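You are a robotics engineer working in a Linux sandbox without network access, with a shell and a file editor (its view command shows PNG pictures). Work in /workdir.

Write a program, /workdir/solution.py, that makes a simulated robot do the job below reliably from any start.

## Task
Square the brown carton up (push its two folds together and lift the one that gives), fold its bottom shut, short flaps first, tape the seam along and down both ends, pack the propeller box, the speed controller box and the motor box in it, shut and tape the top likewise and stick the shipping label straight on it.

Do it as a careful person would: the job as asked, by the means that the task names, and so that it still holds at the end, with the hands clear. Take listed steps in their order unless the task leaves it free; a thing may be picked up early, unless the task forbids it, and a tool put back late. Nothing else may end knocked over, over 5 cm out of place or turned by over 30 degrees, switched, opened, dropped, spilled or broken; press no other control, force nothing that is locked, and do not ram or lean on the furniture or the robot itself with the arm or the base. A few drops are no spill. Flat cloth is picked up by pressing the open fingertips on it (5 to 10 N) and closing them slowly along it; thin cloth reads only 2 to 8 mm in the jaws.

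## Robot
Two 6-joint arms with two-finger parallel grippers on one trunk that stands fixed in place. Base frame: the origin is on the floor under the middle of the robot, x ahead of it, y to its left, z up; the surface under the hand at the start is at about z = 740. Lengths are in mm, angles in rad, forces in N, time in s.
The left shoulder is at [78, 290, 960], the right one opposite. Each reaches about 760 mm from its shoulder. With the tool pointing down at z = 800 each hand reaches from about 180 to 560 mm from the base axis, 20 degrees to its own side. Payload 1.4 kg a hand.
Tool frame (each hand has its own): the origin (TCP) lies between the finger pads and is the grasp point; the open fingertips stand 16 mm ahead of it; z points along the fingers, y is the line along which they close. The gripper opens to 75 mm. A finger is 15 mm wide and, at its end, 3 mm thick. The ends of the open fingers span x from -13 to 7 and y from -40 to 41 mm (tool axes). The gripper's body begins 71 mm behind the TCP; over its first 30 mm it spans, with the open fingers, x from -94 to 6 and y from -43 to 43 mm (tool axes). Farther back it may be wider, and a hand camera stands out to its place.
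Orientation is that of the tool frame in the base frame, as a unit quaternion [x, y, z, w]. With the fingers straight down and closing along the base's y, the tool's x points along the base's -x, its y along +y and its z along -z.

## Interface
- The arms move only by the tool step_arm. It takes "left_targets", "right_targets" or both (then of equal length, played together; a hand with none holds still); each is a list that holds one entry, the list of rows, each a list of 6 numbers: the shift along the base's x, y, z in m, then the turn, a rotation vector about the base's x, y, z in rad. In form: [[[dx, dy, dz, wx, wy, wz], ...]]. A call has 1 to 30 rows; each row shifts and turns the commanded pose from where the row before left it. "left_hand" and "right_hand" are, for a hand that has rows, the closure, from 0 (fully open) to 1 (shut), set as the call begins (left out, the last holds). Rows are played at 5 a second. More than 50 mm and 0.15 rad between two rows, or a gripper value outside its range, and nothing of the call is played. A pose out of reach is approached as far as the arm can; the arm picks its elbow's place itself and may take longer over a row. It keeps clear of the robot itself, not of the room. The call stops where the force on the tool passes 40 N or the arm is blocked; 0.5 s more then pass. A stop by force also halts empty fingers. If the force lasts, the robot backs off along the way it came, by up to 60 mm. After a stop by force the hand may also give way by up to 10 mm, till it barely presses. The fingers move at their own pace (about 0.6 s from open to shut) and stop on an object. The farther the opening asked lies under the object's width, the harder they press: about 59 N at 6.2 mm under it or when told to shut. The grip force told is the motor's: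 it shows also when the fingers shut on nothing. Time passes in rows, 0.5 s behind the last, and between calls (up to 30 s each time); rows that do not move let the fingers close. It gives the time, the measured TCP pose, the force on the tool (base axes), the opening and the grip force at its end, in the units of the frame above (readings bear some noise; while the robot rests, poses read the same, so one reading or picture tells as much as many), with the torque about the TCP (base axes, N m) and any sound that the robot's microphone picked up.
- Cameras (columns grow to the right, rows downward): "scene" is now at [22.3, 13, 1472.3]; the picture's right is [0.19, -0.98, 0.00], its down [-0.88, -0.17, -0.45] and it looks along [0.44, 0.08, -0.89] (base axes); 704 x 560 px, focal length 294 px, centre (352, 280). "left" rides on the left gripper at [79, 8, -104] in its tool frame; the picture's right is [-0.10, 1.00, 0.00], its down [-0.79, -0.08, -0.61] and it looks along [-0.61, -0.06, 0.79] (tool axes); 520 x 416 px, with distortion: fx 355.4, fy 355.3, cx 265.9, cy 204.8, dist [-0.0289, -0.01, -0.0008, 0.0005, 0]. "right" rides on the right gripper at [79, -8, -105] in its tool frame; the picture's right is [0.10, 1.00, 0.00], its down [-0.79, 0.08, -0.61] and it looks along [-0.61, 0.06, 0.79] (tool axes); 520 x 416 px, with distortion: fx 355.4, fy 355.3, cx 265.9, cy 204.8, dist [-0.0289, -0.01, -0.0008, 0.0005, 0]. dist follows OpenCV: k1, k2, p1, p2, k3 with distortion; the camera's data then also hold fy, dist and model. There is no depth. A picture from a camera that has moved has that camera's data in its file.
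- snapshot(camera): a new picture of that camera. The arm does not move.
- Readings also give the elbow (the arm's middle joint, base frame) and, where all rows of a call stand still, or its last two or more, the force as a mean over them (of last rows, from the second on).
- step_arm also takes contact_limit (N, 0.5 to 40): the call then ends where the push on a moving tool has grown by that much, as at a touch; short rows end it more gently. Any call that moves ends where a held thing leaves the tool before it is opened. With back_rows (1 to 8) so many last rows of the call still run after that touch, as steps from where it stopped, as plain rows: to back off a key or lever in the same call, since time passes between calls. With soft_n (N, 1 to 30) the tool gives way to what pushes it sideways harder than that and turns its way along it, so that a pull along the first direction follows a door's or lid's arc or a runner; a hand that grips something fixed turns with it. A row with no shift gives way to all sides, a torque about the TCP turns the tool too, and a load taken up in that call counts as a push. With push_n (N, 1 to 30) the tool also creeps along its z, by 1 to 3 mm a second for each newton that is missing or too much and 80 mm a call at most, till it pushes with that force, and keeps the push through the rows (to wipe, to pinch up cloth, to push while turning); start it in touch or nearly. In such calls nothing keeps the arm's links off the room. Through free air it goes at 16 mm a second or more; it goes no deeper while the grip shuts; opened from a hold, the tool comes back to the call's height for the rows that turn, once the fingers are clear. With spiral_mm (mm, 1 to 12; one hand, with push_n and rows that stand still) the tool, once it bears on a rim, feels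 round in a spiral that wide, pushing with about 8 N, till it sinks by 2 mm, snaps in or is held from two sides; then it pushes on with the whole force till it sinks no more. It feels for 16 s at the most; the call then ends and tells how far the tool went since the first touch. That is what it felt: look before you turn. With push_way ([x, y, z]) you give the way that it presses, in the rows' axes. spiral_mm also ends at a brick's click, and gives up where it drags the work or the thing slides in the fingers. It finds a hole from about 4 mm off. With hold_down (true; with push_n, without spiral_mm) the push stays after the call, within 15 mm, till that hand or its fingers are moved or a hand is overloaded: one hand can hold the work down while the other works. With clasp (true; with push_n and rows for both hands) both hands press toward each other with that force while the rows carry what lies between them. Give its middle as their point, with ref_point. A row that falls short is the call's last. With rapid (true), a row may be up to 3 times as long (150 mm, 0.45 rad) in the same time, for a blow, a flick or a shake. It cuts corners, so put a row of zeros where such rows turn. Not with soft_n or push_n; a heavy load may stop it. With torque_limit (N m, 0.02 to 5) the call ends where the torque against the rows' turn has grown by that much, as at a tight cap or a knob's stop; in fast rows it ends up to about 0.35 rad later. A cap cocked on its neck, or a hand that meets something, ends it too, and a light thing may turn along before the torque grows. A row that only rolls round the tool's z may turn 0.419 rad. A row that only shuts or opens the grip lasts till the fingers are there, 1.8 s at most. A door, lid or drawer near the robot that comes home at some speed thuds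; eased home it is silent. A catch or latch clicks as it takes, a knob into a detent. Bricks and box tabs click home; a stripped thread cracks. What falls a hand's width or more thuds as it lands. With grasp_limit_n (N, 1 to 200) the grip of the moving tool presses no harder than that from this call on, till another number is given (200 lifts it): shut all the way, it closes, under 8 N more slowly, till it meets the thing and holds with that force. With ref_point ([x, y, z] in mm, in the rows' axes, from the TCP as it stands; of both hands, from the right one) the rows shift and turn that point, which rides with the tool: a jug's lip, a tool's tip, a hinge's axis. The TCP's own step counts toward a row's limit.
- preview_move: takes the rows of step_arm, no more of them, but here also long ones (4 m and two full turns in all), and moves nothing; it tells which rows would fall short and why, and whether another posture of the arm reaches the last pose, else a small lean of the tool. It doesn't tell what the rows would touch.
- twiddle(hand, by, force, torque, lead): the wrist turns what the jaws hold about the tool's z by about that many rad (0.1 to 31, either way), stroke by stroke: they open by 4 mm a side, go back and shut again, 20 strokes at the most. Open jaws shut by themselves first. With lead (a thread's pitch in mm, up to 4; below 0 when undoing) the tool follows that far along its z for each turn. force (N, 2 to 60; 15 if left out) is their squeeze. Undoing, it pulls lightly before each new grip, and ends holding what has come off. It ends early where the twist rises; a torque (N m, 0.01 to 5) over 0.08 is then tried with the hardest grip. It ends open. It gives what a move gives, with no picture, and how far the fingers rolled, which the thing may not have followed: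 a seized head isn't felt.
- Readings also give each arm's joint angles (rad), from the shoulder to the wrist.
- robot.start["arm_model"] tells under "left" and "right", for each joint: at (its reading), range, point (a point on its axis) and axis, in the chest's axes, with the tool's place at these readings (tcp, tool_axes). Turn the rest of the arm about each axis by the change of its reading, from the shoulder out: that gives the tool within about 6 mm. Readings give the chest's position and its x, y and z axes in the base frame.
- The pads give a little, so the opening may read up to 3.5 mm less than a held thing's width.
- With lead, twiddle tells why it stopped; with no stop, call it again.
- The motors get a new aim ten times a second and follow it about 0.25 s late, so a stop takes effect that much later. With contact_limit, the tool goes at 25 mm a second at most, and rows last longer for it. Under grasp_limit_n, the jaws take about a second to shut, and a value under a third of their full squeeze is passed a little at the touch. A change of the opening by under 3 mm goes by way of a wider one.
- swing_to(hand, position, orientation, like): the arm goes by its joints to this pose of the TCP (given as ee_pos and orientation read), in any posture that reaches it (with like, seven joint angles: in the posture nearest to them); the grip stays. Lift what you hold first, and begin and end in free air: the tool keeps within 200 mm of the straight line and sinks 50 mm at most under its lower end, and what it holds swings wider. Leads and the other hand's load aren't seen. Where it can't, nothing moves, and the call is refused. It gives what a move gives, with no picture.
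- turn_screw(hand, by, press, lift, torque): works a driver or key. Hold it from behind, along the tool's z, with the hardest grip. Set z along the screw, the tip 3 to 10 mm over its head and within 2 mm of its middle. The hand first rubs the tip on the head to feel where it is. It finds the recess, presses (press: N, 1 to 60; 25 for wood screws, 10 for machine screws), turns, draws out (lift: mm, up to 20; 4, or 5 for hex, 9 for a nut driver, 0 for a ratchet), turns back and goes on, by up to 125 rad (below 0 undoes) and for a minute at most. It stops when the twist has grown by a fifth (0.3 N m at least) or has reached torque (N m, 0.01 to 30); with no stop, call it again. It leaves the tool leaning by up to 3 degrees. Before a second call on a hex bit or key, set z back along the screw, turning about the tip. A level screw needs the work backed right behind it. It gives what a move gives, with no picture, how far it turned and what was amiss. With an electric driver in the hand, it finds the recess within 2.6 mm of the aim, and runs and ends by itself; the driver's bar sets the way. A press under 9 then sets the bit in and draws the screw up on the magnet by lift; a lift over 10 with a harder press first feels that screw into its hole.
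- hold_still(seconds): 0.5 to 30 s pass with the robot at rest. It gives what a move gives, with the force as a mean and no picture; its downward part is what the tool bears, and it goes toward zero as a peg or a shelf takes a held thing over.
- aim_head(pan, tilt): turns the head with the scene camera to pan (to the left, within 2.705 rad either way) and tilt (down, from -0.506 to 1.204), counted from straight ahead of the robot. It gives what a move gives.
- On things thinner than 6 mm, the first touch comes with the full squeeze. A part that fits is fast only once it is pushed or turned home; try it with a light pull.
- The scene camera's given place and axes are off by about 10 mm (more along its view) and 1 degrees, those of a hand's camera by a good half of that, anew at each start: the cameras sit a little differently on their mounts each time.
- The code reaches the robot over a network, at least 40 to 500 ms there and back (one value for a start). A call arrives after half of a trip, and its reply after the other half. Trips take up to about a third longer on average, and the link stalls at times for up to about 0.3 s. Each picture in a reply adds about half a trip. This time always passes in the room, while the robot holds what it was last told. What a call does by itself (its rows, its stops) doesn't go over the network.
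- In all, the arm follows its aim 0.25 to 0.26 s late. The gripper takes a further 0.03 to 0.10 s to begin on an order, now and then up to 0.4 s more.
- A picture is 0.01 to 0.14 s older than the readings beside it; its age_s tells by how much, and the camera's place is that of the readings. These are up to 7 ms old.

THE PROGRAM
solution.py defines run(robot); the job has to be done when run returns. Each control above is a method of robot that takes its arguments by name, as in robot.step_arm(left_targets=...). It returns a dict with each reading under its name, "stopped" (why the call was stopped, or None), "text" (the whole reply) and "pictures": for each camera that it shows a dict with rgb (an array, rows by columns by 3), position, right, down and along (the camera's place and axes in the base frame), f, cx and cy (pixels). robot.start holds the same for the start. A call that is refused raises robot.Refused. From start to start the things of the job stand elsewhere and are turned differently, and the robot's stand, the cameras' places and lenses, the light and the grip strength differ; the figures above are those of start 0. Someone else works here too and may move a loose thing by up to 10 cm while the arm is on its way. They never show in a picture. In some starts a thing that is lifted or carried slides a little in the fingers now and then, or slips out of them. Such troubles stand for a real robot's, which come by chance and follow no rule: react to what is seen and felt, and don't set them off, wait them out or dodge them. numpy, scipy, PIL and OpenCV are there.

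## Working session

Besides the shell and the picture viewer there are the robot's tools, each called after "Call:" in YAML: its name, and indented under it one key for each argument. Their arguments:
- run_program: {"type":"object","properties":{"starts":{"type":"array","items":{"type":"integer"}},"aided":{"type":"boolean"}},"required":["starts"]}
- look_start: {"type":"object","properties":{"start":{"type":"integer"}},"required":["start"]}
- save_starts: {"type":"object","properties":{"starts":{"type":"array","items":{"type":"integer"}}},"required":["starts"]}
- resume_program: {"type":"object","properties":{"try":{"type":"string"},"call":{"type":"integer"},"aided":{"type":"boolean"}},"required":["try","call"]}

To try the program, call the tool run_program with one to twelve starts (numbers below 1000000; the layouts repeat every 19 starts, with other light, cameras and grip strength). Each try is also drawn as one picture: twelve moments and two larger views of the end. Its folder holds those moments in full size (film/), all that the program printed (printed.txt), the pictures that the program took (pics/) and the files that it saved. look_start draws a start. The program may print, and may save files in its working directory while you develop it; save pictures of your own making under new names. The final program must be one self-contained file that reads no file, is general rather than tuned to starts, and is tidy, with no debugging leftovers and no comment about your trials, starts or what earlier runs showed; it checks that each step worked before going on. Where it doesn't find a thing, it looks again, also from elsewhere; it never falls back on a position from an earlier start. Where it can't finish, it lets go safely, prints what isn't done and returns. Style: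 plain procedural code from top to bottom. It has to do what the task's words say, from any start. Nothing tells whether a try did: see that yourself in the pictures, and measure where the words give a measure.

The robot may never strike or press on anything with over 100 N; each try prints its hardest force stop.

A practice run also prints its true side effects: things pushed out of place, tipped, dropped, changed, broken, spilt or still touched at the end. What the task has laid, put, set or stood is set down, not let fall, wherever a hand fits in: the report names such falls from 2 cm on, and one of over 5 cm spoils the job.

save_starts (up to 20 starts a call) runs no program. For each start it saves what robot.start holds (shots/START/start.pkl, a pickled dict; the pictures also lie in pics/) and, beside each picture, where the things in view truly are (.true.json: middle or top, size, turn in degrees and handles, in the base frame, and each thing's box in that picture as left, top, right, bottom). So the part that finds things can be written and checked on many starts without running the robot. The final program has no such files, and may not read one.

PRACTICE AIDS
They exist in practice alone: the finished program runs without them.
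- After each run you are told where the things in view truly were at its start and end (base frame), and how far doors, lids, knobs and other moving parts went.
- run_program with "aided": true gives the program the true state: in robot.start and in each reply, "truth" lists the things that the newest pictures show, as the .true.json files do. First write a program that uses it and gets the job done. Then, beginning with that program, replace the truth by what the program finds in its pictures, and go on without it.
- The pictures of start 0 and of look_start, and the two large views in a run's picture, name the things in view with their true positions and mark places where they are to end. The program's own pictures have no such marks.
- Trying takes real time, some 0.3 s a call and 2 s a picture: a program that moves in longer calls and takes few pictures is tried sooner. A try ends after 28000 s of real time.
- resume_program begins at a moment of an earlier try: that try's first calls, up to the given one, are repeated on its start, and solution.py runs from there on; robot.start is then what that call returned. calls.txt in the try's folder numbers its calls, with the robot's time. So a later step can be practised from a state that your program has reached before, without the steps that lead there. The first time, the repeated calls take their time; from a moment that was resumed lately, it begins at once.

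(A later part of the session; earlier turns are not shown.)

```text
truly, at the start (base frame, mm): brown carton middle [389.0, -181.0, 742.0], turned -90.0 degrees; propeller box middle [486.0, 44.0, 754.0], turned 111.0 degrees; brown carton inside top [347.0, -181.0, 813.0], turned -90.0 degrees; speed controller box middle [393.0, 200.0, 753.0], turned -30.0 degrees; motor box middle [359.0, 25.0, 761.0], turned -96.0 degrees; shipping label middle [587.0, 73.0, 815.0], turned -83.0 degrees; brown carton front bottom flap middle [306.0, -182.0, 742.0], turned to 0.0 degrees (shut 90.0, open 0.0); brown carton left bottom flap middle [309.0, -147.0, 748.0], turned to 0.0 degrees (shut 90.0, open 0.0); brown carton left wall middle [389.0, -146.0, 748.0], turned to 2.0 degrees (shut 90.0, open 0.0); brown carton back bottom flap middle [307.0, -322.0, 751.0], turned to 0.0 degrees (shut 90.0, open 0.0); brown carton back wall middle [390.0, -321.0, 751.0], turned to 178.0 degrees (shut 90.0, open 0.0); brown carton left top flap middle [469.0, -145.0, 748.0], turned to 0.0 degrees (shut 90.0, open 0.0); brown carton front top flap middle [473.0, -181.0, 742.0], turned to 0.0 degrees (shut 90.0, open 0.0); brown carton back top flap middle [474.0, -320.0, 751.0], turned to 0.0 degrees (shut 90.0, open 0.0); carton leaflet middle [712.0, -230.0, 873.0], turned -84.0 degrees; label feeder middle [620.0, 76.0, 777.0], turned -83.0 degrees
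truly, at the end (base frame, mm): brown carton middle [486.0, -204.0, 790.0], turned -68.0 degrees; speed controller box middle [388.0, -185.0, 760.0], turned 112.0 degrees; motor box middle [409.0, -252.0, 767.0], turned -158.0 degrees; shipping label middle [452.0, -216.0, 840.0], turned -158.0 degrees; brown carton right top flap middle [445.0, -298.0, 834.0], turned to 89.8 degrees (shut 90.0, open 0.0); brown carton back top flap middle [387.0, -246.0, 838.0], turned to 89.9 degrees (shut 90.0, open 0.0); brown carton back wall middle [353.0, -259.0, 790.0], turned to 91.2 degrees (shut 90.0, open 0.0); brown carton right wall middle [459.0, -331.0, 790.0], turned to 88.8 degrees (shut 90.0, open 0.0); brown carton front top flap middle [453.0, -217.0, 838.0], turned to 90.2 degrees (shut 90.0, open 0.0); brown carton left top flap middle [394.0, -165.0, 834.0], turned to 89.8 degrees (shut 90.0, open 0.0); brown carton front bottom flap middle [453.0, -217.0, 742.0], turned to 89.9 degrees (shut 90.0, open 0.0); brown carton left wall middle [380.0, -132.0, 790.0], turned to 88.8 degrees (shut 90.0, open 0.0); red tape gun middle [595.0, -556.0, 769.0], turned 3.0 degrees
truly, parts that move: brown carton front bottom flap turns from 90 (shut) to 0 (open) degrees: 0 at the start, -1.5 to 90.4 on the way, 89.9 at the end; brown carton left bottom flap turns from 90 (shut) to 0 (open) degrees: 0 at the start, 0 to 146.1 on the way, 89.7 at the end; brown carton left wall turns from 90 (shut) to 0 (open) degrees: 2 at the start, 2 to 135 on the way, 88.8 at the end; brown carton back bottom flap turns from 90 (shut) to 0 (open) degrees: 0 at the start, -1.5 to 90.3 on the way, 89.9 at the end; brown carton back wall turns from 90 (shut) to 0 (open) degrees: 178 at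 the start, 45 to 178 on the way, 91.2 at the end; brown carton left top flap turns from 90 (shut) to 0 (open) degrees: 0 at the start, 0 to 140.7 on the way, 89.8 at the end; brown carton front top flap turns from 90 (shut) to 0 (open) degrees: 0 at the start, -0.1 to 90.3 on the way, 90.2 at the end; brown carton back top flap turns from 90 (shut) to 0 (open) degrees: 0 at the start, 0 to 90.3 on the way, 89.9 at the end

start 137: the program ran to its end; ended at 1574 s after 684 calls; force stops 0; side effects: none; picture: runs/071_start137/film.png
truly, at the start (base frame, mm): propeller box middle [349.0, 124.0, 754.0], turned 92.0 degrees; brown carton inside top [278.0, -226.0, 813.0], turned -64.0 degrees; speed controller box middle [263.0, 57.0, 753.0], turned 8.0 degrees; motor box middle [263.0, -31.0, 761.0], turned -71.0 degrees; shipping label middle [477.0, 39.0, 815.0], turned -74.0 degrees; brown carton back bottom flap middle [301.0, -371.0, 751.0], turned to 0.0 degrees (shut 90.0, open 0.0); brown carton back wall middle [376.0, -334.0, 751.0], turned to 178.0 degrees (shut 90.0, open 0.0); brown carton front bottom flap middle [240.0, -244.0, 742.0], turned to 0.0 degrees (shut 90.0, open 0.0); brown carton left bottom flap middle [228.0, -211.0, 748.0], turned to 0.0 degrees (shut 90.0, open 0.0); brown carton left wall middle [300.0, -177.0, 748.0], turned to 2.0 degrees (shut 90.0, open 0.0); brown carton back top flap middle [452.0, -298.0, 751.0], turned to 0.0 degrees (shut 90.0, open 0.0); brown carton front top flap middle [391.0, -172.0, 742.0], turned to 0.0 degrees (shut 90.0, open 0.0); brown carton left top flap middle [372.0, -142.0, 748.0], turned to 0.0 degrees (shut 90.0, open 0.0); red tape gun middle [401.0, -543.0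, 769.0], turned 11.0 degrees; label feeder middle [509.0, 48.0, 777.0], turned -74.0 degrees
truly, at the end (base frame, mm): brown carton middle [492.0, -220.0, 790.0], turned -71.0 degrees; motor box middle [410.0, -267.0, 767.0], turned 20.0 degrees; shipping label middle [457.0, -231.0, 840.0], turned -161.0 degrees; brown carton right top flap middle [448.0, -312.0, 834.0], turned to 89.8 degrees (shut 90.0, open 0.0); brown carton back top flap middle [391.0, -257.0, 838.0], turned to 89.9 degrees (shut 90.0, open 0.0); brown carton back wall middle [357.0, -269.0, 790.0], turned to 90.6 degrees (shut 90.0, open 0.0); red tape gun middle [404.0, -539.0, 769.0], turned 11.0 degrees; brown carton right wall middle [460.0, -346.0, 790.0], turned to 89.4 degrees (shut 90.0, open 0.0); brown carton front top flap middle [459.0, -232.0, 838.0], turned to 90.1 degrees (shut 90.0, open 0.0); brown carton left top flap middle [402.0, -177.0, 834.0], turned to 89.8 degrees (shut 90.0, open 0.0); brown carton left wall middle [390.0, -144.0, 790.0], turned to 89.4 degrees (shut 90.0, open 0.0); label feeder middle [509.0, 48.0, 777.0], turned -74.0 degrees
truly, parts that move: brown carton back bottom flap turns from 90 (shut) to 0 (open) degrees: 0 at the start, -1.5 to 90.4 on the way, 89.9 at the end; brown carton back wall turns from 90 (shut) to 0 (open) degrees: 178 at the start, 45 to 178 on the way, 90.6 at the end; brown carton front bottom flap turns from 90 (shut) to 0 (open) degrees: 0 at the start, -1.5 to 90.4 on the way, 89.9 at the end; brown carton left bottom flap turns from 90 (shut) to 0 (open) degrees: 0 at the start, 0 to 150.5 on the way, 89.7 at the end; brown carton left wall turns from 90 (shut) to 0 (open) degrees: 2 at the start, 2 to 135 on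 the way, 89.4 at the end; brown carton back top flap turns from 90 (shut) to 0 (open) degrees: 0 at the start, -0.5 to 90.4 on the way, 89.9 at the end; brown carton front top flap turns from 90 (shut) to 0 (open) degrees: 0 at the start, 0 to 90.3 on the way, 90.1 at the end; brown carton left top flap turns from 90 (shut) to 0 (open) degrees: 0 at the start, -1.3 to 144.9 on the way, 89.8 at the end

start 138: the program ran to its end; ended at 1495 s after 663 calls; force stops 0; side effects: none; picture: runs/071_start138/film.png
truly, at the start (base frame, mm): propeller box middle [445.0, 117.0, 754.0], turned -127.0 degrees; brown carton inside top [442.0, -120.0, 813.0], turned -120.0 degrees; speed controller box middle [306.0, 222.0, 753.0], turned 121.0 degrees; motor box middle [292.0, 31.0, 761.0], turned -178.0 degrees; shipping label middle [554.0, 93.0, 815.0], turned -84.0 degrees; brown carton back bottom flap middle [337.0, -221.0, 751.0], turned to 0.0 degrees (shut 90.0, open 0.0); brown carton front bottom flap middle [406.0, -99.0, 742.0], turned to 0.0 degrees (shut 90.0, open 0.0); brown carton left bottom flap middle [427.0, -71.0, 748.0], turned to 0.0 degrees (shut 90.0, open 0.0); brown carton back wall middle [409.0, -262.0, 751.0], turned to 178.0 degrees (shut 90.0, open 0.0); brown carton left wall middle [496.0, -110.0, 748.0], turned to 2.0 degrees (shut 90.0, open 0.0); brown carton back top flap middle [482.0, -304.0, 751.0], turned to 0.0 degrees (shut 90.0, open 0.0); brown carton front top flap middle [552.0, -183.0, 742.0], turned to 0.0 degrees (shut 90.0, open 0.0); brown carton left top flap middle [566.0, -150.0, 748.0], turned to 0.0 degrees (shut 90.0, open 0.0); label feeder middle [586.0, 96.0, 777.0], turned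 -84.0 degrees; red tape gun middle [413.0, -485.0, 769.0], turned 13.0 degrees
truly, at the end (base frame, mm): brown carton middle [474.0, -186.0, 790.0], turned -69.0 degrees; motor box middle [395.0, -229.0, 766.0], turned 21.0 degrees; shipping label middle [440.0, -205.0, 840.0], turned -160.0 degrees; brown carton right top flap middle [432.0, -279.0, 834.0], turned to 89.7 degrees (shut 90.0, open 0.0); brown carton back top flap middle [374.0, -226.0, 838.0], turned to 89.8 degrees (shut 90.0, open 0.0); red tape gun middle [416.0, -484.0, 769.0], turned 13.0 degrees; brown carton right wall middle [445.0, -313.0, 790.0], turned to 89.2 degrees (shut 90.0, open 0.0); brown carton back wall middle [341.0, -239.0, 790.0], turned to 90.8 degrees (shut 90.0, open 0.0); brown carton front top flap middle [441.0, -199.0, 838.0], turned to 89.9 degrees (shut 90.0, open 0.0); brown carton left top flap middle [383.0, -146.0, 834.0], turned to 89.7 degrees (shut 90.0, open 0.0); brown carton left wall middle [369.0, -113.0, 790.0], turned to 89.2 degrees (shut 90.0, open 0.0); label feeder middle [586.0, 96.0, 777.0], turned -84.0 degrees
truly, parts that move: brown carton back bottom flap turns from 90 (shut) to 0 (open) degrees: 0 at the start, -1.5 to 90.3 on the way, 89.9 at the end; brown carton front bottom flap turns from 90 (shut) to 0 (open) degrees: 0 at the start, -1.5 to 90.3 on the way, 90 at the end; brown carton left bottom flap turns from 90 (shut) to 0 (open) degrees: 0 at the start, 0 to 142.2 on the way, 89.7 at the end; brown carton back wall turns from 90 (shut) to 0 (open) degrees: 178 at the start, 45 to 178 on the way, 90.8 at the end; brown carton left wall turns from 90 (shut) to 0 (open) degrees: 2 at the start, 2 to 135 on the way, 89.2 at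 the end; brown carton back top flap turns from 90 (shut) to 0 (open) degrees: 0 at the start, -0.6 to 90.4 on the way, 89.8 at the end; brown carton front top flap turns from 90 (shut) to 0 (open) degrees: 0 at the start, -0.3 to 89.9 on the way, 89.9 at the end; brown carton left top flap turns from 90 (shut) to 0 (open) degrees: 0 at the start, -1.5 to 142.2 on the way, 89.7 at the end

start 139: the program ran to its end; ended at 1858 s after 716 calls; force stops 4, the hardest at 40 N; side effects: none; picture: runs/071_start139/film.png
truly, at the start (base frame, mm): brown carton middle [322.0, -126.0, 742.0], turned -50.0 degrees; propeller box middle [245.0, 144.0, 754.0], turned -178.0 degrees; brown carton inside top [290.0, -153.0, 813.0], turned -50.0 degrees; speed controller box middle [414.0, 236.0, 753.0], turned -4.0 degrees; motor box middle [306.0, 309.0, 761.0], turned -148.0 degrees; shipping label middle [383.0, 74.0, 815.0], turned -68.0 degrees; label feeder middle [413.0, 86.0, 777.0], turned -68.0 degrees; brown carton left wall middle [299.0, -99.0, 748.0], turned to 2.0 degrees (shut 90.0, open 0.0); brown carton left bottom flap middle [238.0, -150.0, 748.0], turned to 0.0 degrees (shut 90.0, open 0.0); brown carton front bottom flap middle [258.0, -180.0, 742.0], turned to 0.0 degrees (shut 90.0, open 0.0); brown carton left top flap middle [361.0, -48.0, 748.0], turned to 0.0 degrees (shut 90.0, open 0.0); brown carton front top flap middle [386.0, -72.0, 742.0], turned to 0.0 degrees (shut 90.0, open 0.0); brown carton back wall middle [412.0, -233.0, 751.0], turned to 178.0 degrees (shut 90.0, open 0.0); brown carton back bottom flap middle [347.0, -287.0, 751.0], turned to 0.0 degrees (shut 90.0, open 0.0); brown carton back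 top flap middle [476.0, -180.0, 751.0], turned to 0.0 degrees (shut 90.0, open 0.0); carton leaflet middle [673.0, -95.0, 873.0], turned -94.0 degrees
truly, at the end (base frame, mm): motor box middle [426.0, -188.0, 766.0], turned -146.0 degrees; shipping label middle [457.0, -150.0, 840.0], turned -146.0 degrees; red tape gun middle [339.0, -516.0, 769.0], turned 15.0 degrees; brown carton back top flap middle [403.0, -188.0, 838.0], turned to 89.9 degrees (shut 90.0, open 0.0); brown carton back wall middle [373.0, -208.0, 790.0], turned to 90.9 degrees (shut 90.0, open 0.0); brown carton right top flap middle [472.0, -227.0, 834.0], turned to 89.9 degrees (shut 90.0, open 0.0); brown carton right wall middle [492.0, -257.0, 790.0], turned to 89.1 degrees (shut 90.0, open 0.0); label feeder middle [413.0, 86.0, 777.0], turned -67.0 degrees; brown carton front top flap middle [462.0, -147.0, 838.0], turned to 90.3 degrees (shut 90.0, open 0.0); brown carton left top flap middle [394.0, -108.0, 834.0], turned to 89.9 degrees (shut 90.0, open 0.0); brown carton left wall middle [374.0, -78.0, 790.0], turned to 89.1 degrees (shut 90.0, open 0.0)
truly, parts that move: brown carton left wall turns from 90 (shut) to 0 (open) degrees: 2 at the start, 2 to 135 on the way, 89.1 at the end; brown carton left bottom flap turns from 90 (shut) to 0 (open) degrees: 0 at the start, 0 to 145.9 on the way, 89.7 at the end; brown carton front bottom flap turns from 90 (shut) to 0 (open) degrees: 0 at the start, -1.5 to 90.4 on the way, 90 at the end; brown carton left top flap turns from 90 (shut) to 0 (open) degrees: 0 at the start, -0.9 to 143.8 on the way, 89.9 at the end; brown carton front top flap turns from 90 (shut) to 0 (open) degrees: 0 at the start, -0.5 to 90.3 on the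 way, 90.3 at the end; brown carton back wall turns from 90 (shut) to 0 (open) degrees: 178 at the start, 45 to 178 on the way, 90.9 at the end; brown carton back bottom flap turns from 90 (shut) to 0 (open) degrees: 0 at the start, -1.5 to 90.3 on the way, 89.9 at the end; brown carton back top flap turns from 90 (shut) to 0 (open) degrees: 0 at the start, -0.2 to 90.3 on the way, 89.9 at the end

start 140: the program ran to its end; ended at 1607 s after 666 calls; force stops 0; side effects: none; picture: runs/071_start140/film.png
truly, at the start (base frame, mm): brown carton middle [365.0, -230.0, 742.0], turned -90.0 degrees; propeller box middle [365.0, 5.0, 754.0], turned -93.0 degrees; brown carton inside top [323.0, -230.0, 813.0], turned -90.0 degrees; speed controller box middle [335.0, 151.0, 753.0], turned 175.0 degrees; motor box middle [234.0, -67.0, 761.0], turned 27.0 degrees; shipping label middle [468.0, 0.0, 815.0], turned -90.0 degrees; brown carton left wall middle [365.0, -195.0, 748.0], turned to 2.0 degrees (shut 90.0, open 0.0); brown carton back wall middle [365.0, -370.0, 751.0], turned to 178.0 degrees (shut 90.0, open 0.0); brown carton front bottom flap middle [281.0, -230.0, 742.0], turned to 0.0 degrees (shut 90.0, open 0.0); brown carton left bottom flap middle [285.0, -195.0, 748.0], turned to 0.0 degrees (shut 90.0, open 0.0); brown carton back bottom flap middle [281.0, -370.0, 751.0], turned to 0.0 degrees (shut 90.0, open 0.0); brown carton front top flap middle [449.0, -230.0, 742.0], turned to 0.0 degrees (shut 90.0, open 0.0); brown carton left top flap middle [445.0, -195.0, 748.0], turned to 0.0 degrees (shut 90.0, open 0.0); brown carton back top flap middle [449.0, -370.0, 751.0], turned to 0.0 degrees (shut 90.0, open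 0.0); label feeder middle [501.0, 0.0, 777.0], turned -90.0 degrees; red tape gun middle [389.0, -591.0, 769.0], turned 10.0 degrees
truly, at the end (base frame, mm): motor box middle [426.0, -232.0, 767.0], turned -141.0 degrees; shipping label middle [456.0, -192.0, 840.0], turned -143.0 degrees; brown carton back top flap middle [401.0, -233.0, 838.0], turned to 89.9 degrees (shut 90.0, open 0.0); brown carton back wall middle [372.0, -255.0, 790.0], turned to 91.6 degrees (shut 90.0, open 0.0); brown carton right top flap middle [471.0, -267.0, 834.0], turned to 89.9 degrees (shut 90.0, open 0.0); red tape gun middle [391.0, -589.0, 769.0], turned 10.0 degrees; brown carton right wall middle [493.0, -295.0, 790.0], turned to 88.4 degrees (shut 90.0, open 0.0); brown carton front top flap middle [456.0, -187.0, 838.0], turned to 90.3 degrees (shut 90.0, open 0.0); brown carton left top flap middle [386.0, -153.0, 834.0], turned to 89.9 degrees (shut 90.0, open 0.0); brown carton left wall middle [363.0, -125.0, 790.0], turned to 88.4 degrees (shut 90.0, open 0.0); label feeder middle [501.0, 0.0, 777.0], turned -90.0 degrees; carton leaflet middle [699.0, -300.0, 873.0], turned -90.0 degrees
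truly, parts that move: brown carton left wall turns from 90 (shut) to 0 (open) degrees: 2 at the start, 2 to 135 on the way, 88.4 at the end; brown carton back wall turns from 90 (shut) to 0 (open) degrees: 178 at the start, 45 to 178 on the way, 91.6 at the end; brown carton front bottom flap turns from 90 (shut) to 0 (open) degrees: 0 at the start, -1.5 to 90.3 on the way, 89.9 at the end; brown carton left bottom flap turns from 90 (shut) to 0 (open) degrees: 0 at the start, 0 to 142.7 on the way, 89.7 at the end; brown carton back bottom flap turns from 90 (shut) to 0 (open) degrees: 0 at the start, -1.5 to 90.4 on the way, 89.9 at the end; brown carton front top flap turns from 90 (shut) to 0 (open) degrees: 0 at the start, 0 to 90.3 on the way, 90.3 at the end; brown carton left top flap turns from 90 (shut) to 0 (open) degrees: 0 at the start, -0.4 to 142.5 on the way, 89.9 at the end; brown carton back top flap turns from 90 (shut) to 0 (open) degrees: 0 at the start, -0.8 to 90.3 on the way, 89.9 at the end

start 141: the program ran to its end; ended at 1562 s after 652 calls; force stops 0; side effects: none; picture: runs/071_start141/film.png
truly, at the start (base frame, mm): brown carton middle [356.0, -71.0, 742.0], turned -62.0 degrees; propeller box middle [415.0, 168.0, 754.0], turned -102.0 degrees; brown carton inside top [319.0, -90.0, 813.0], turned -62.0 degrees; speed controller box middle [304.0, 231.0, 753.0], turned -63.0 degrees; motor box middle [303.0, 136.0, 761.0], turned -79.0 degrees; shipping label middle [542.0, 168.0, 815.0], turned -112.0 degrees; brown carton left bottom flap middle [269.0, -77.0, 748.0], turned to 0.0 degrees (shut 90.0, open 0.0); brown carton front bottom flap middle [282.0, -110.0, 742.0], turned to 0.0 degrees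 (shut 90.0, open 0.0); brown carton left wall middle [339.0, -40.0, 748.0], turned to 2.0 degrees (shut 90.0, open 0.0); brown carton left top flap middle [409.0, -2.0, 748.0], turned to 0.0 degrees (shut 90.0, open 0.0); brown carton front top flap middle [430.0, -31.0, 742.0], turned to 0.0 degrees (shut 90.0, open 0.0); brown carton back bottom flap middle [348.0, -233.0, 751.0], turned to 0.0 degrees (shut 90.0, open 0.0); brown carton back wall middle [422.0, -194.0, 751.0], turned to 178.0 degrees (shut 90.0, open 0.0); label feeder middle [572.0, 156.0, 777.0], turned -112.0 degrees; brown carton back top flap middle [496.0, -154.0, 751.0], turned to 0.0 degrees (shut 90.0, open 0.0)
truly, at the end (base frame, mm): brown carton middle [493.0, -88.0, 790.0], turned -52.0 degrees; brown carton inside top [437.0, -132.0, 748.0], turned -52.0 degrees; motor box middle [432.0, -158.0, 767.0], turned -142.0 degrees; shipping label middle [462.0, -113.0, 840.0], turned -141.0 degrees; red tape gun middle [438.0, -455.0, 769.0], turned -8.0 degrees; brown carton back top flap middle [410.0, -157.0, 838.0], turned to 89.9 degrees (shut 90.0, open 0.0); brown carton back wall middle [382.0, -179.0, 790.0], turned to 91.1 degrees (shut 90.0, open 0.0); label feeder middle [572.0, 156.0, 777.0], turned -112.0 degrees; brown carton right wall middle [504.0, -217.0, 790.0], turned to 88.9 degrees (shut 90.0, open 0.0); brown carton front top flap middle [465.0, -110.0, 838.0], turned to 90.2 degrees (shut 90.0, open 0.0); brown carton left top flap middle [394.0, -77.0, 834.0], turned to 89.9 degrees (shut 90.0, open 0.0); brown carton left wall middle [371.0, -50.0, 790.0], turned to 88.9 degrees (shut 90.0, open 0.0)
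truly, parts that move: brown carton left bottom flap turns from 90 (shut) to 0 (open) degrees: 0 at the start, 0 to 147.2 on the way, 89.7 at the end; brown carton front bottom flap turns from 90 (shut) to 0 (open) degrees: 0 at the start, -1.5 to 90.4 on the way, 90 at the end; brown carton left wall turns from 90 (shut) to 0 (open) degrees: 2 at the start, 2 to 135 on the way, 88.9 at the end; brown carton left top flap turns from 90 (shut) to 0 (open) degrees: 0 at the start, -1.2 to 145 on the way, 89.9 at the end; brown carton front top flap turns from 90 (shut) to 0 (open) degrees: 0 at the start, 0 to 90.3 on the way, 90.2 at the end; brown carton back bottom flap turns from 90 (shut) to 0 (open) degrees: 0 at the start, -1.5 to 90.3 on the way, 90 at the end; brown carton back wall turns from 90 (shut) to 0 (open) degrees: 178 at the start, 45 to 178 on the way, 91.1 at the end; brown carton back top flap turns from 90 (shut) to 0 (open) degrees: 0 at the start, -0.5 to 90.3 on the way, 89.9 at the end

start 142: the program ran to its end; ended at 1569 s after 681 calls; force stops 0; side effects: none; picture: runs/071_start142/film.png
truly, at the start (base frame, mm): brown carton middle [361.0, -205.0, 742.0], turned -115.0 degrees; propeller box middle [362.0, 176.0, 754.0], turned -31.0 degrees; brown carton inside top [323.0, -187.0, 813.0], turned -115.0 degrees; speed controller box middle [236.0, 198.0, 753.0], turned 112.0 degrees; motor box middle [272.0, 28.0, 761.0], turned 32.0 degrees; shipping label middle [498.0, 42.0, 815.0], turned -65.0 degrees; brown carton left bottom flap middle [304.0, -139.0, 748.0], turned to 0.0 degrees (shut 90.0, open 0.0); brown carton front bottom flap middle [285.0, -169.0, 742.0], turned to 0.0 degrees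 (shut 90.0, open 0.0); brown carton left wall middle [376.0, -173.0, 748.0], turned to 2.0 degrees (shut 90.0, open 0.0); brown carton back bottom flap middle [226.0, -296.0, 751.0], turned to 0.0 degrees (shut 90.0, open 0.0); brown carton back wall middle [302.0, -331.0, 751.0], turned to 178.0 degrees (shut 90.0, open 0.0); brown carton left top flap middle [449.0, -207.0, 748.0], turned to 0.0 degrees (shut 90.0, open 0.0); brown carton front top flap middle [437.0, -240.0, 742.0], turned to 0.0 degrees (shut 90.0, open 0.0); label feeder middle [528.0, 56.0, 777.0], turned -65.0 degrees; brown carton back top flap middle [378.0, -367.0, 751.0], turned to 0.0 degrees (shut 90.0, open 0.0)
truly, at the end (base frame, mm): brown carton middle [499.0, -253.0, 790.0], turned -80.0 degrees; speed controller box middle [399.0, -211.0, 760.0], turned 100.0 degrees; motor box middle [410.0, -285.0, 766.0], turned 10.0 degrees; shipping label middle [461.0, -261.0, 840.0], turned -170.0 degrees; brown carton right top flap middle [440.0, -337.0, 834.0], turned to 89.9 degrees (shut 90.0, open 0.0); brown carton back top flap middle [393.0, -274.0, 838.0], turned to 89.9 degrees (shut 90.0, open 0.0); brown carton right wall middle [447.0, -372.0, 790.0], turned to 88.8 degrees (shut 90.0, open 0.0); brown carton back wall middle [358.0, -280.0, 790.0], turned to 91.2 degrees (shut 90.0, open 0.0); red tape gun middle [387.0, -560.0, 769.0], turned 28.0 degrees; brown carton front top flap middle [464.0, -259.0, 838.0], turned to 90.3 degrees (shut 90.0, open 0.0); brown carton left top flap middle [417.0, -197.0, 834.0], turned to 89.9 degrees (shut 90.0, open 0.0); brown carton back bottom flap middle [393.0, -274.0, 742.0], turned to 90.0 degrees (shut 90.0, open 0.0);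 brown carton front bottom flap middle [464.0, -259.0, 742.0], turned to 90.0 degrees (shut 90.0, open 0.0); brown carton left wall middle [410.0, -162.0, 790.0], turned to 88.8 degrees (shut 90.0, open 0.0); label feeder middle [528.0, 56.0, 777.0], turned -65.0 degrees; carton leaflet middle [679.0, -333.0, 873.0], turned -92.0 degrees
truly, parts that move: brown carton left bottom flap turns from 90 (shut) to 0 (open) degrees: 0 at the start, 0 to 145.4 on the way, 89.7 at the end; brown carton front bottom flap turns from 90 (shut) to 0 (open) degrees: 0 at the start, -1.5 to 90.4 on the way, 90 at the end; brown carton left wall turns from 90 (shut) to 0 (open) degrees: 2 at the start, 2 to 135 on the way, 88.8 at the end; brown carton back bottom flap turns from 90 (shut) to 0 (open) degrees: 0 at the start, -1.5 to 90.3 on the way, 90 at the end; brown carton back wall turns from 90 (shut) to 0 (open) degrees: 178 at the start, 45 to 178 on the way, 91.2 at the end; brown carton left top flap turns from 90 (shut) to 0 (open) degrees: 0 at the start, -1 to 143.1 on the way, 89.9 at the end; brown carton front top flap turns from 90 (shut) to 0 (open) degrees: 0 at the start, -0.4 to 90.3 on the way, 90.3 at the end; brown carton back top flap turns from 90 (shut) to 0 (open) degrees: 0 at the start, -0.1 to 90.4 on the way, 89.9 at the end

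start 143: the program ran to its end; ended at 1590 s after 708 calls; force stops 0; side effects: none; picture: runs/071_start143/film.png
truly, at the start (base frame, mm): brown carton middle [347.0, -216.0, 742.0], turned -97.0 degrees; propeller box middle [369.0, 12.0, 754.0], turned -87.0 degrees; brown carton inside top [305.0, -210.0, 813.0], turned -97.0 degrees; speed controller box middle [240.0, 165.0, 753.0], turned 73.0 degrees; motor box middle [291.0, 59.0, 761.0], turned 96.0 degrees; shipping label middle [466.0, 9.0, 815.0], turned -77.0 degrees; brown carton left wall middle [351.0, -181.0, 748.0], turned to 2.0 degrees (shut 90.0, open 0.0); brown carton front bottom flap middle [263.0, -205.0, 742.0], turned to 0.0 degrees (shut 90.0, open 0.0); brown carton left bottom flap middle [272.0, -171.0, 748.0], turned to 0.0 degrees (shut 90.0, open 0.0); brown carton back wall middle [329.0, -355.0, 751.0], turned to 178.0 degrees (shut 90.0, open 0.0); brown carton back bottom flap middle [245.0, -344.0, 751.0], turned to 0.0 degrees (shut 90.0, open 0.0); brown carton front top flap middle [430.0, -227.0, 742.0], turned to 0.0 degrees (shut 90.0, open 0.0); brown carton left top flap middle [430.0, -191.0, 748.0], turned to 0.0 degrees (shut 90.0, open 0.0); brown carton back top flap middle [412.0, -365.0, 751.0], turned to 0.0 degrees (shut 90.0, open 0.0); label feeder middle [498.0, 16.0, 777.0], turned -77.0 degrees; red tape gun middle [450.0, -567.0, 769.0], turned 3.0 degrees
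truly, at the end (base frame, mm): brown carton middle [493.0, -237.0, 790.0], turned -72.0 degrees; motor box middle [412.0, -282.0, 767.0], turned -70.0 degrees; shipping label middle [458.0, -252.0, 840.0], turned -161.0 degrees; brown carton back top flap middle [391.0, -275.0, 838.0], turned to 89.9 degrees (shut 90.0, open 0.0); brown carton right top flap middle [446.0, -329.0, 834.0], turned to 90.0 degrees (shut 90.0, open 0.0); brown carton back wall middle [357.0, -286.0, 790.0], turned to 91.6 degrees (shut 90.0, open 0.0); brown carton right wall middle [458.0, -363.0, 790.0], turned to 88.4 degrees (shut 90.0, open 0.0); brown carton front top flap middle [459.0, -248.0, 838.0], turned to 90.3 degrees (shut 90.0, open 0.0); brown carton left top flap middle [403.0, -194.0, 834.0], turned to 90.0 degrees (shut 90.0, open 0.0); brown carton back bottom flap middle [391.0, -275.0, 742.0], turned to 89.9 degrees (shut 90.0, open 0.0); red tape gun middle [452.0, -562.0, 769.0], turned 4.0 degrees; brown carton left wall middle [391.0, -160.0, 790.0], turned to 88.4 degrees (shut 90.0, open 0.0); brown carton front bottom flap middle [459.0, -248.0, 742.0], turned to 89.9 degrees (shut 90.0, open 0.0); label feeder middle [498.0, 16.0, 777.0], turned -77.0 degrees
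truly, parts that move: brown carton left wall turns from 90 (shut) to 0 (open) degrees: 2 at the start, 2 to 135 on the way, 88.4 at the end; brown carton front bottom flap turns from 90 (shut) to 0 (open) degrees: 0 at the start, 0 to 90.3 on the way, 89.9 at the end; brown carton left bottom flap turns from 90 (shut) to 0 (open) degrees: 0 at the start, 0 to 147.5 on the way, 89.7 at the end; brown carton back wall turns from 90 (shut) to 0 (open) degrees: 178 at the start, 45 to 178 on the way, 91.6 at the end; brown carton back bottom flap turns from 90 (shut) to 0 (open) degrees: 0 at the start, 0 to 90.3 on the way, 89.9 at the end; brown carton front top flap turns from 90 (shut) to 0 (open) degrees: 0 at the start, -0.2 to 90.3 on the way, 90.3 at the end; brown carton left top flap turns from 90 (shut) to 0 (open) degrees: 0 at the start, -1.6 to 144.8 on the way, 90 at the end; brown carton back top flap turns from 90 (shut) to 0 (open) degrees: 0 at the start, -0.4 to 90.3 on the way, 89.9 at the end

start 144: the program ran to its end; ended at 1528 s after 643 calls; force stops 0; side effects: none; picture: runs/071_start144/film.png
truly, at the start (base frame, mm): brown carton middle [482.0, -124.0, 742.0], turned -86.0 degrees; propeller box middle [499.0, 305.0, 754.0], turned 0.0 degrees; brown carton inside top [440.0, -128.0, 813.0], turned -86.0 degrees; speed controller box middle [380.0, 321.0, 753.0], turned 89.0 degrees; motor box middle [390.0, 92.0, 761.0], turned -101.0 degrees; shipping label middle [498.0, 134.0, 815.0], turned -81.0 degrees; brown carton left bottom flap middle [400.0, -95.0, 748.0], turned to 0.0 degrees (shut 90.0, open 0.0); brown carton front bottom flap middle [399.0, -131.0, 742.0], turned to 0.0 degrees (shut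 90.0, open 0.0); brown carton back bottom flap middle [409.0, -270.0, 751.0], turned to 0.0 degrees (shut 90.0, open 0.0); brown carton left wall middle [480.0, -89.0, 748.0], turned to 2.0 degrees (shut 90.0, open 0.0); brown carton back wall middle [493.0, -264.0, 751.0], turned to 178.0 degrees (shut 90.0, open 0.0); brown carton left top flap middle [559.0, -83.0, 748.0], turned to 0.0 degrees (shut 90.0, open 0.0); brown carton front top flap middle [566.0, -118.0, 742.0], turned to 0.0 degrees (shut 90.0, open 0.0); brown carton back top flap middle [576.0, -258.0, 751.0], turned to 0.0 degrees (shut 90.0, open 0.0); label feeder middle [530.0, 139.0, 777.0], turned -81.0 degrees
truly, at the end (base frame, mm): brown carton middle [502.0, -165.0, 790.0], turned -57.0 degrees; speed controller box middle [400.0, -168.0, 760.0], turned 124.0 degrees; shipping label middle [476.0, -185.0, 840.0], turned -147.0 degrees; brown carton back top flap middle [415.0, -229.0, 838.0], turned to 89.9 degrees (shut 90.0, open 0.0); brown carton back wall middle [385.0, -249.0, 790.0], turned to 92.1 degrees (shut 90.0, open 0.0); brown carton right top flap middle [482.0, -267.0, 834.0], turned to 90.0 degrees (shut 90.0, open 0.0); brown carton right wall middle [502.0, -296.0, 790.0], turned to 87.9 degrees (shut 90.0, open 0.0); brown carton front top flap middle [472.0, -185.0, 838.0], turned to 90.3 degrees (shut 90.0, open 0.0); brown carton left top flap middle [405.0, -147.0, 834.0], turned to 90.0 degrees (shut 90.0, open 0.0); label feeder middle [530.0, 139.0, 777.0], turned -81.0 degrees; red tape gun middle [554.0, -440.0, 769.0], turned -1.0 degrees; brown carton left wall middle [384.0, -118.0, 790.0], turned to 87.9 degrees (shut 90.0, open 0.0)
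truly, parts that move: brown carton left bottom flap turns from 90 (shut) to 0 (open) degrees: 0 at the start, 0 to 145.7 on the way, 89.7 at the end; brown carton front bottom flap turns from 90 (shut) to 0 (open) degrees: 0 at the start, -1.5 to 90.3 on the way, 89.9 at the end; brown carton back bottom flap turns from 90 (shut) to 0 (open) degrees: 0 at the start, -1.5 to 90.3 on the way, 90 at the end; brown carton left wall turns from 90 (shut) to 0 (open) degrees: 2 at the start, 2 to 135 on the way, 87.9 at the end; brown carton back wall turns from 90 (shut) to 0 (open) degrees: 178 at the start, 45 to 178 on the way, 92.1 at the end; brown carton left top flap turns from 90 (shut) to 0 (open) degrees: 0 at the start, -1 to 144.9 on the way, 90 at the end; brown carton front top flap turns from 90 (shut) to 0 (open) degrees: 0 at the start, 0 to 90.3 on the way, 90.3 at the end; brown carton back top flap turns from 90 (shut) to 0 (open) degrees: 0 at the start, -0.1 to 90.4 on the way, 89.9 at the end
```

```bash
cd /workdir; dev/sum.sh 071 | cut -c1-220; cat dev/sum.sh
```

```text
== 071_start133 END time 1606 calls 649 cpu 147
ALL DONE
== 071_start134 END time 1628 calls 725 cpu 148
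PRINT pack the boxes: the fingers do not get round the propeller box
PRINT pack the boxes: the motor box is not where it was seen
PRINT pack the boxes: the motor box is not where it was seen
ALL DONE
== 071_start135 END time 1785 calls 769 cpu 153
PRINT tape the bottom: the tape gun is not in the hand
PRINT tape the bottom: stopped in row 3 (right hand): the held thing left the tool; the commanded pose is now the measured one
PRINT tape the top: the right hand could not follow its way
ALL DONE
== 071_start136 END time 1884 calls 823 cpu 167
PRINT tape the bottom: the roller has left its track on the left end
PRINT tape the bottom: stopped in row 1 (right hand): the force on the tool passed its limit at 40 N (the readings are from after the stop); the comma
ALL DONE
== 071_start137 END time 1574 calls 684 cpu 156
ALL DONE
== 071_start138 END time 1495 calls 663 cpu 144
ALL DONE
== 071_start139 END time 1858 calls 716 cpu 164
PRINT pack the boxes: stopped in row 12 (left hand): the force on the tool passed its limit at 40 N (the readings are from after the stop); the comman
PRINT pack the boxes: stopped in row 11 (left hand): the force on the tool passed its limit at 40 N (the readings are from after the stop); the comman
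PRINT pack the boxes: stopped in row 12 (left hand): the force on the tool passed its limit at 40 N (the readings are from after the stop); the comman
PRINT pack the boxes: stopped in row 11 (left hand): the force on the tool passed its limit at 40 N (the readings are from after the stop); the comman
PRINT pack the boxes: the right hand could not follow its way
PRINT pack the boxes: the right hand could not follow its way
ALL DONE
== 071_start140 END time 1607 calls 666 cpu 143
ALL DONE
== 071_start141 END time 1562 calls 652 cpu 165
PRINT make room: stopped in row 8 (right hand): the held thing left the tool; the commanded pose is now the measured one
ALL DONE
== 071_start142 END time 1569 calls 681 cpu 161
ALL DONE
== 071_start143 END time 1590 calls 708 cpu 152
ALL DONE
== 071_start144 END time 1528 calls 643 cpu 139
ALL DONE
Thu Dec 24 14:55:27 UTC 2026
#!/bin/bash
for d in /workdir/runs/$1*; do echo "== ${d##*/} $(grep END $d/out.txt)"; grep "PRINT\|GAVE\|ABORT\|leant\|>> drag\|Error\|ALL DONE\|^inspect" $d/out.txt | cut -c1-150; done; date
```

```bash
cd /workdir; f=runs/071_start139/out.txt; a=$(grep -n "^STEP 8" $f | cut -d: -f1); b=$(grep -n "^STEP 9" $f | cut -d: -f1); sed -n "${a},${b}p" $f | grep -v "withdraw [lr]\|park\|TRUE\|ease max\|settle" | cut -c1-170 | head -135
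```

```text
STEP 8 pack the boxes cpu 102
 334  >> carry packing
      !! stopped in row 12 (left hand): the force on the tool passed its limit at 40 N (the readings are from after the stop); the commanded pose is now the measured one
 335  887 approach r [ 359. -266.  821.] e [-2.5 -1.1 -3.5] [-0.4  0.8 -0.2] F [-0.5 -2.3  3.3] w0
 335  887 approach l [351.   8. 821.] e [23.2 44.8 -0.6] [7.2 4.1 3.4] F [-2.5  3.8  5.6] w0
PRINT pack the boxes: stopped in row 12 (left hand): the force on the tool passed its limit at 40 N (the readings are from after the stop); the commanded pose is now the 
 335  >> withdraw
 343    FIND scene propeller box [ 256.2  138.8 -178.6] q 0.70 err [11.2 -5.2 -0.6]
 343    FIND scene speed controller box [429.  227.9  -4. ] q 0.61 err [15.  -8.1  0. ]
 343    FIND scene motor box [ 322.9  302.4 -148.4] q 0.69 err [16.9 -6.6 -0.4]
 343    SEEN T3 [ 355.1 -129.3    1.5] wall 89 flaps [90 86 89 86  4  2  2  3] q 0.6626103753599374
 343  >> carry packing
      !! stopped in row 11 (left hand): the force on the tool passed its limit at 40 N (the readings are from after the stop); the commanded pose is now the measured one
 344  906 approach r [ 359. -266.  821.] e [-9.3 -5.5 -3.6] [-1.2  2.6 -0.6] F [-0.4 -2.3  3.4] w0
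 344  906 approach l [351.   8. 821.] e [29.6 65.9 -0.2] [10.7  6.2  4.9] F [-2.5  3.5  5.9] w0
PRINT pack the boxes: stopped in row 11 (left hand): the force on the tool passed its limit at 40 N (the readings are from after the stop); the commanded pose is now the 
 344  >> withdraw
 352    FIND scene propeller box [ 256.2  139.  -178.8] q 0.70 err [11.2 -5.  -0.8]
 352    FIND scene speed controller box [428.6 228.   -4.5] q 0.61 err [14.6 -8.  -0.5]
 352    FIND scene motor box [ 322.9  301.6 -148.5] q 0.69 err [16.9 -7.4 -0.5]
 352    SEEN T3 [ 355.2 -129.3    1.5] wall 89 flaps [90 86 89 86  4  2  2  3] q 0.6745802503990884
 352  >> carry packing
      !! stopped in row 12 (left hand): the force on the tool passed its limit at 40 N (the readings are from after the stop); the commanded pose is now the measured one
 353  926 approach r [ 359. -266.  821.] e [-1.2  2.4 -1.5] [-0.5  1.1 -0.1] F [-0.5 -2.3  3.3] w0
 353  926 approach l [352.   8. 821.] e [23.  43.6  0.5] [7.2 3.5 3.6] F [-2.6  3.8  5.6] w0
PRINT pack the boxes: stopped in row 12 (left hand): the force on the tool passed its limit at 40 N (the readings are from after the stop); the commanded pose is now the 
 353  >> withdraw
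 361    FIND scene propeller box [ 256.2  139.  -178.8] q 0.70 err [11.2 -5.  -0.8]
 361    FIND scene speed controller box [428.5 228.1  -4. ] q 0.62 err [14.5 -7.9  0. ]
 361    FIND scene motor box [ 322.4  301.5 -148.5] q 0.69 err [16.4 -7.5 -0.5]
 361    SEEN T3 [ 355.2 -129.4    1.5] wall 89 flaps [90 86 89 86  4  3  1  2] q 0.6582397900748855
 361  >> carry packing
      !! stopped in row 11 (left hand): the force on the tool passed its limit at 40 N (the readings are from after the stop); the commanded pose is now the measured one
 362  946 approach r [ 359. -266.  821.] e [-3.  -3.8 -1.1] [-0.6  0.9 -0.4] F [-0.5 -2.3  3.3] w0
 362  946 approach l [352.   8. 821.] e [29.3 49.2 -0.3] [8.1 3.9 4.3] F [-2.6  3.7  5.7] w0
PRINT pack the boxes: stopped in row 11 (left hand): the force on the tool passed its limit at 40 N (the readings are from after the stop); the commanded pose is now the 
 362  >> withdraw
 370    FIND scene propeller box [ 256.2  139.  -178.8] q 0.70 err [11.2 -5.  -0.8]
 370    FIND scene speed controller box [428.5 228.1  -4.2] q 0.62 err [14.5 -7.9 -0.2]
 370    FIND scene motor box [ 322.9  302.4 -148.4] q 0.69 err [16.9 -6.6 -0.4]
 370    SEEN T3 [ 355.2 -129.4    1.5] wall 90 flaps [90 86 89 86  4  2  1  2] q 0.6567751929412031
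 370  >> carry packing
 371  966 approach r [ 359. -266.  821.] e [ 1.3  0.3 -0.5] [-0.2  0.1 -0. ] F [-0.1 -0.9  1.3] w0
 371  966 approach l [351.   8. 821.] e [-3.2  0.4 -0.9] [ 0.3  0.7 -0.3] F [ 1.8 -1.5 -1.7] w0
 373  968 work l [352.  -8. 806.] e [-1.6  2.8 -2.6] [0.4 0.3 0.1] F [ 0.5 -0.9 -0.8] w0
 373  968 work r [ 358. -250.  806.] e [ 0.6 -0.4 -0.5] [ 0.1  0.4 -0.1] F [ 0.2  0.3 -0.4] w0
 376  973 work l [352. -18. 806.] e [ 1.4 -3.6  5.1] [-0.8 -0.5 -0.2] F [ 0.8 -1.5 -1.2] w0
 376  973 work r [ 358. -240.  806.] e [-1.   0.2 -0.4] [0.2 0.5 0. ] F [ 0.3  1.3 -0.5] w0
 377  975 work l [352. -18. 806.] e [ 0.8 -3.3  4.4] [-0.8 -0.2 -0.1] F [ 0.9 -4.9 -1.1] w0
 377  975 work r [ 358. -240.  806.] e [-1.4  0.3 -0.1] [ 0.   0.2 -0.3] F [-0.1  4.5 -0. ] w0
 378  978 work l [384. -99. 806.] e [ 4.2 -1.6  4.2] [-1.4 -0.9  0.5] F [-1.5 -3.5  0.2] w0
 378  978 work r [ 376. -321.  806.] e [-1.   3.7 -0.5] [0.2 0.4 0.2] F [-0.2  2.4  2.4] w0
 379  980 work l [384. -89. 806.] e [-2.   1.4 -4.5] [ 0.3  0.4 -0.2] F [-0.8  1.   1.3] w0
 379  980 work r [ 376. -331.  806.] e [-1.4  1.1  0.1] [0.1 0.4 0. ] F [ 0.2 -0.4  0.3] w0
 380  982 work l [385. -73. 821.] e [-1.3 -1.8 -1.6] [-0.4 -0.1 -0.4] F [-1.3  2.2  1.9] w0
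 380  982 work r [ 375. -347.  821.] e [-1.8  1.7 -2.1] [0.1 0.6 0.1] F [ 0.  -1.   1.6] w0
 382    FIND scene propeller box [ 256.2  139.  -178.8] q 0.70 err [11.2 -5.  -0.8]
 382    FIND scene speed controller box [428.1 227.8  -4. ] q 0.63 err [14.1 -8.2  0. ]
 382    FIND scene motor box [ 322.9  302.4 -148.4] q 0.69 err [16.9 -6.6 -0.4]
 382    SEEN T3 [ 382.4 -208.8   -3.1] wall 90 flaps [90 86 89 86  4  2  1  2] q 0.720697509419452
 382  >> arrange packing
      << arrange [-1, None]
 383    FIND scene propeller box [ 256.5  138.8 -178.9] q 0.70 err [11.5 -5.2 -0.9]
 383  >> relocate propeller box
 384    FIND scene propeller box [ 256.4  138.8 -178.9] q 0.70 err [11.4 -5.2 -0.9]
      GRASP propeller box right ease 0.61 [ 256.  139. -179.] [-30.   0. 750.] [ 0.  0. -1.]
 384  >> pick propeller box right
 386 1002 come_over r [286. 139. 825.] e [-1.1 -1.3 -6.4] [-0.4  0.3 -0.2] F [-0.2 -0.4  1.8] w64
 387    FIND right propeller box [ 255.9  143.5 -178.8] q 1.02 err [10.9 -0.5 -0.8]
 388 1005 pick r [286. 144. 750.] e [-1.3 -1.8 -2.5] [-0.2  0.2 -0.2] F [-0.  -0.2  0.7] w64
 391 1012 pick r [286. 144. 750.] e [-0.6  2.5  1.3] [ 0.5  0.2 -0.1] F [ 0.2 -0.1 -0.2] w43
 392 1014 pick r [286. 144. 810.] e [-1.1  2.8  5. ] [0.7 0.1 0. ] F [ 0.4  0.1 -1.3] w43
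      PLACE propeller box right ease 1.45 [270. -25.  80.]
 392  >> put propeller box right [270. -25.  80.]
 393 1020 put r [265. -55. 810.] e [-0.7  2.6  0.3] [0.4 0.1 0. ] F [ 0.4 -0.4 -0.5] w43
 394 1023 let_go r [265. -55. 758.] e [-2.  -0.3 -1.5] [ 0.1  0.4 -0.3] F [ 0.1 -0.1  1.1] w43
 395 1024 let_go r [265. -55. 750.] e [-2.  -0.6  0.1] [ 0.1  0.4 -0.3] F [ 0.2  0.  -0.9] w43
 396 1026 let_go r [265. -55. 750.] e [-1.8 -0.3  0. ] [ 0.1  0.4 -0.3] F [0.1 0.  0.2] w43
 397 1029 let_go r [265. -55. 750.] e [-2.1 -0.   0.1] [ 0.1  0.3 -0. ] F [ 0.3 -0.2 -0.1] w64
 398 1031 put r [265. -55. 825.] e [-1.2  0.9 -0.9] [ 0.1  0.4 -0.2] F [ 0.2 -0.   0.4] w64
      << relocate True
 400    FIND scene propeller box [269.  -25.   80.1] q 0.80 err [10.  -2.  -0.9]
      GRASP propeller box right ease 1.05 [269. -25.  80.] [-10.   0. 754.] [-0.1  0.  -1. ]
 400  >> pick propeller box right
 401 1043 come_over r [268. -28. 829.] e [-0.5  0.6 -3.7] [0.  0.2 0.1] F [0.1 0.  1.7] w64
 402    FIND right propeller box [268.2 -25.1  80.1] q 0.99 err [ 9.2 -2.1 -0.9]
 403 1047 pick r [266. -35. 754.] e [-1.7  1.  -2.1] [0.1 0.2 0.4] F [ 0.5 -0.4  0.7] w64
 406 1054 pick r [266. -35. 754.] e [2.2 1.7 0.8] [ 0.3 -0.4  0.2] F [-0.3 -0.2 -0.5] w43
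 407 1057 pick r [266. -35. 814.] e [1.8 0.3 5.3] [ 0.3 -0.5  0.1] F [-0.4 -0.1 -2.3] w43
 408 1062 approach r [ 377. -219.  948.] e [-0.7  3.2 -4.1] [-0.3  0.4  0.2] F [ 1.1 -1.7 -1.8] w43
 411 1068 work r [ 407. -220.  808.] e [-1.1 -2.7  1.6] [-0.1 -0.2 -0.2] F [-0.4  0.7  0.5] w43
 412 1070 let_go r [ 417. -221.  776.] e [-1.6 -4.1  0.7] [-0.3  0.2  0.2] F [-0.9  1.2  1.7] w43
 414 1072 let_go r [ 417. -221.  768.] e [ 2.9 -0.1  7.5] [ 0.4 -0.5 -0.7] F [ 0.7  0.6 -2.5] w43
 415 1074 let_go r [ 417. -221.  768.] e [ 3.4 -0.2  7.7] [ 0.3 -0.6 -0.8] F [ 0.7  0.7 -1.5] w43
 416 1078 let_go r [ 417. -221.  768.] e [ 4.1 -1.1  8.6] [ 0.3 -0.7 -0.8] F [ 0.5  1.  -1.3] w52
 417 1082 work r [ 377. -219.  948.] e [ 0.1 -0.2  0.4] [ 0.2  0.1 -0.5] F [-0.1  0.4  0.6] w52
      CHECK in carton propeller box True 0.0782
 420    FIND scene speed controller box [428.4 227.8  -4.5] q 0.62 err [14.4 -8.2 -0.5]
 420    FIND scene motor box [ 322.8  302.3 -148.4] q 0.69 err [16.8 -6.7 -0.4]
 420    SEEN T3 [ 382.4 -208.9   -3. ] wall 90 flaps [90 86 89 86  4  2  0  2] q 0.6479473750311439
 420  >> arrange packing
      << arrange [-1, None]
 421    FIND scene speed controller box [428.4 228.   -4.5] q 0.62 err [14.4 -8.  -0.5]
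 421  >> relocate speed controller box
 422    FIND scene speed controller box [428.7 228.   -5. ] q 0.60 err [14.7 -8.  -1. ]
      GRASP speed controller box left ease 1.25 [429. 228.  -5.] [  0.   0. 748.] [ 0.5 -0.  -0.9]
 422  >> pick speed controller box left
 423 1096 come_over l [391. 231. 813.] e [-3.7 -0.5 -3.9] [0.4 0.5 0.2] F [-0.4  1.   1.8] w70
 424    FIND left speed controller box [429.2 231.4  -5.6] q 0.93 err [15.2 -4.6 -1.6]
 425 1100 pick l [429. 231. 748.] e [-3.1  0.8 -0.8] [0.  0.4 0. ] F [ 0.3 -0.2 -0.4] w70
 427 1105 pick l [429. 231. 748.] e [ 1.3 -0.6 -0.3] [-0.1 -0.1 -0.4] F [-0.4 -0.   1. ] w49
 428 1107 pick l [429. 231. 808.] e [ 3.5 -1.8  1.2] [-0.3 -0.5 -0.4] F [-0.4  0.2  0.4] w49
      PLACE speed controller box left ease 1.45 [295. 200.  60.]
 428  >> put speed controller box left [295. 200.  60.]
 429 1112 put l [295. 200. 808.] e [-3.   1.5 -1.7] [0.2 0.3 0.1] F [0.2 0.2 0.2] w49
 430 1114 let_go l [295. 200. 756.] e [-1.1  1.1 -1.3] [ 0.2 -0.1  0.2] F [-0.1  0.1  0.4] w49
 431 1116 let_go l [295. 200. 748.] e [-1.3  0.7  0.1] [0.4 0.1 0.1] F [ 0.5  0.6 -3.2] w49
 432 1117 let_go l [295. 200. 748.] e [-1.6  0.8 -0.2] [0.3 0.1 0.2] F [ 0.5  0.6 -1.9] w49
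 433 1120 let_go l [295. 200. 748.] e [-0.1 -0.2 -0.9] [ 0.1 -0.3  0.2] F [ 0.1  0.6 -1. ] w70
 434 1122 put l [276. 168. 813.] e [-0.   0.6  0.6] [-0.1  0.3  0.2] F [-0.3 -0.9  1.6] w70
      << relocate True
 436    FIND scene speed controller box [293.9 195.6  60.1] q 0.63 err [14.9 -4.4 -1.9]
      GRASP speed controller box right ease 1.45 [294. 196.  60.] [-22.   0. 754.] [ 0.3 -0.  -1. ]
 436  >> pick speed controller box right
 437 1132 come_over r [271. 156. 825.] e [ 0.4  0.2 -3.3] [-0.6  0.2  0.4] F [0.1 0.2 0.8] w70
 438    FIND right speed controller box [293.4 198.8  60.6] q 0.98 err [14.4 -1.2 -1.4]
 439 1136 pick r [283. 180. 754.] e [-2.9 -1.6 -2.9] [-0.5  0.   0.3] F [ 0.5 -0.3  0.7] w70
 442 1143 pick r [283. 180. 754.] e [1.8 2.6 3.5] [ 0.5 -0.   0.1] F [-0.1  0.3 -1. ] w49
 443 1146 pick r [283. 180. 814.] e [1.7 3.5 7.1] [ 0.9 -0.1  0.1] F [-0.   0.4 -1.8] w49
 444 1150 approach r [ 382. -172.  945.] e [-0.6 -0.7 -0.2] [-0.4  0.2  0.1] F [ 0.3 -0.  -0.1] w49
 446 1155 work r [ 371. -171.  802.] e [-2.7  0.  -1.5] [-0.1  0.6 -0.1] F [ 0.3 -0.2  0.7] w49
 447 1157 let_go r [ 367. -171.  770.] e [-2.7  0.6 -1.2] [-0.1  0.8 -0.2] F [ 0.4 -0.3  0.6] w49
 449 1160 let_go r [ 367. -171.  762.] e [-0.2 -1.4  2.3] [-0.3 -0.2  0.2] F [ 0.2  0.3 -2.6] w49
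 450 1161 let_go r [ 367. -171.  762.] e [ 0.  -1.2  2.3] [-0.3 -0.2  0.2] F [ 0.2  0.3 -1.6] w49
 451 1165 let_go r [ 367. -171.  762.] e [ 0.2 -0.5  2.9] [-0.3 -0.3  0.3] F [ 0.3  0.  -1.7] w58
```

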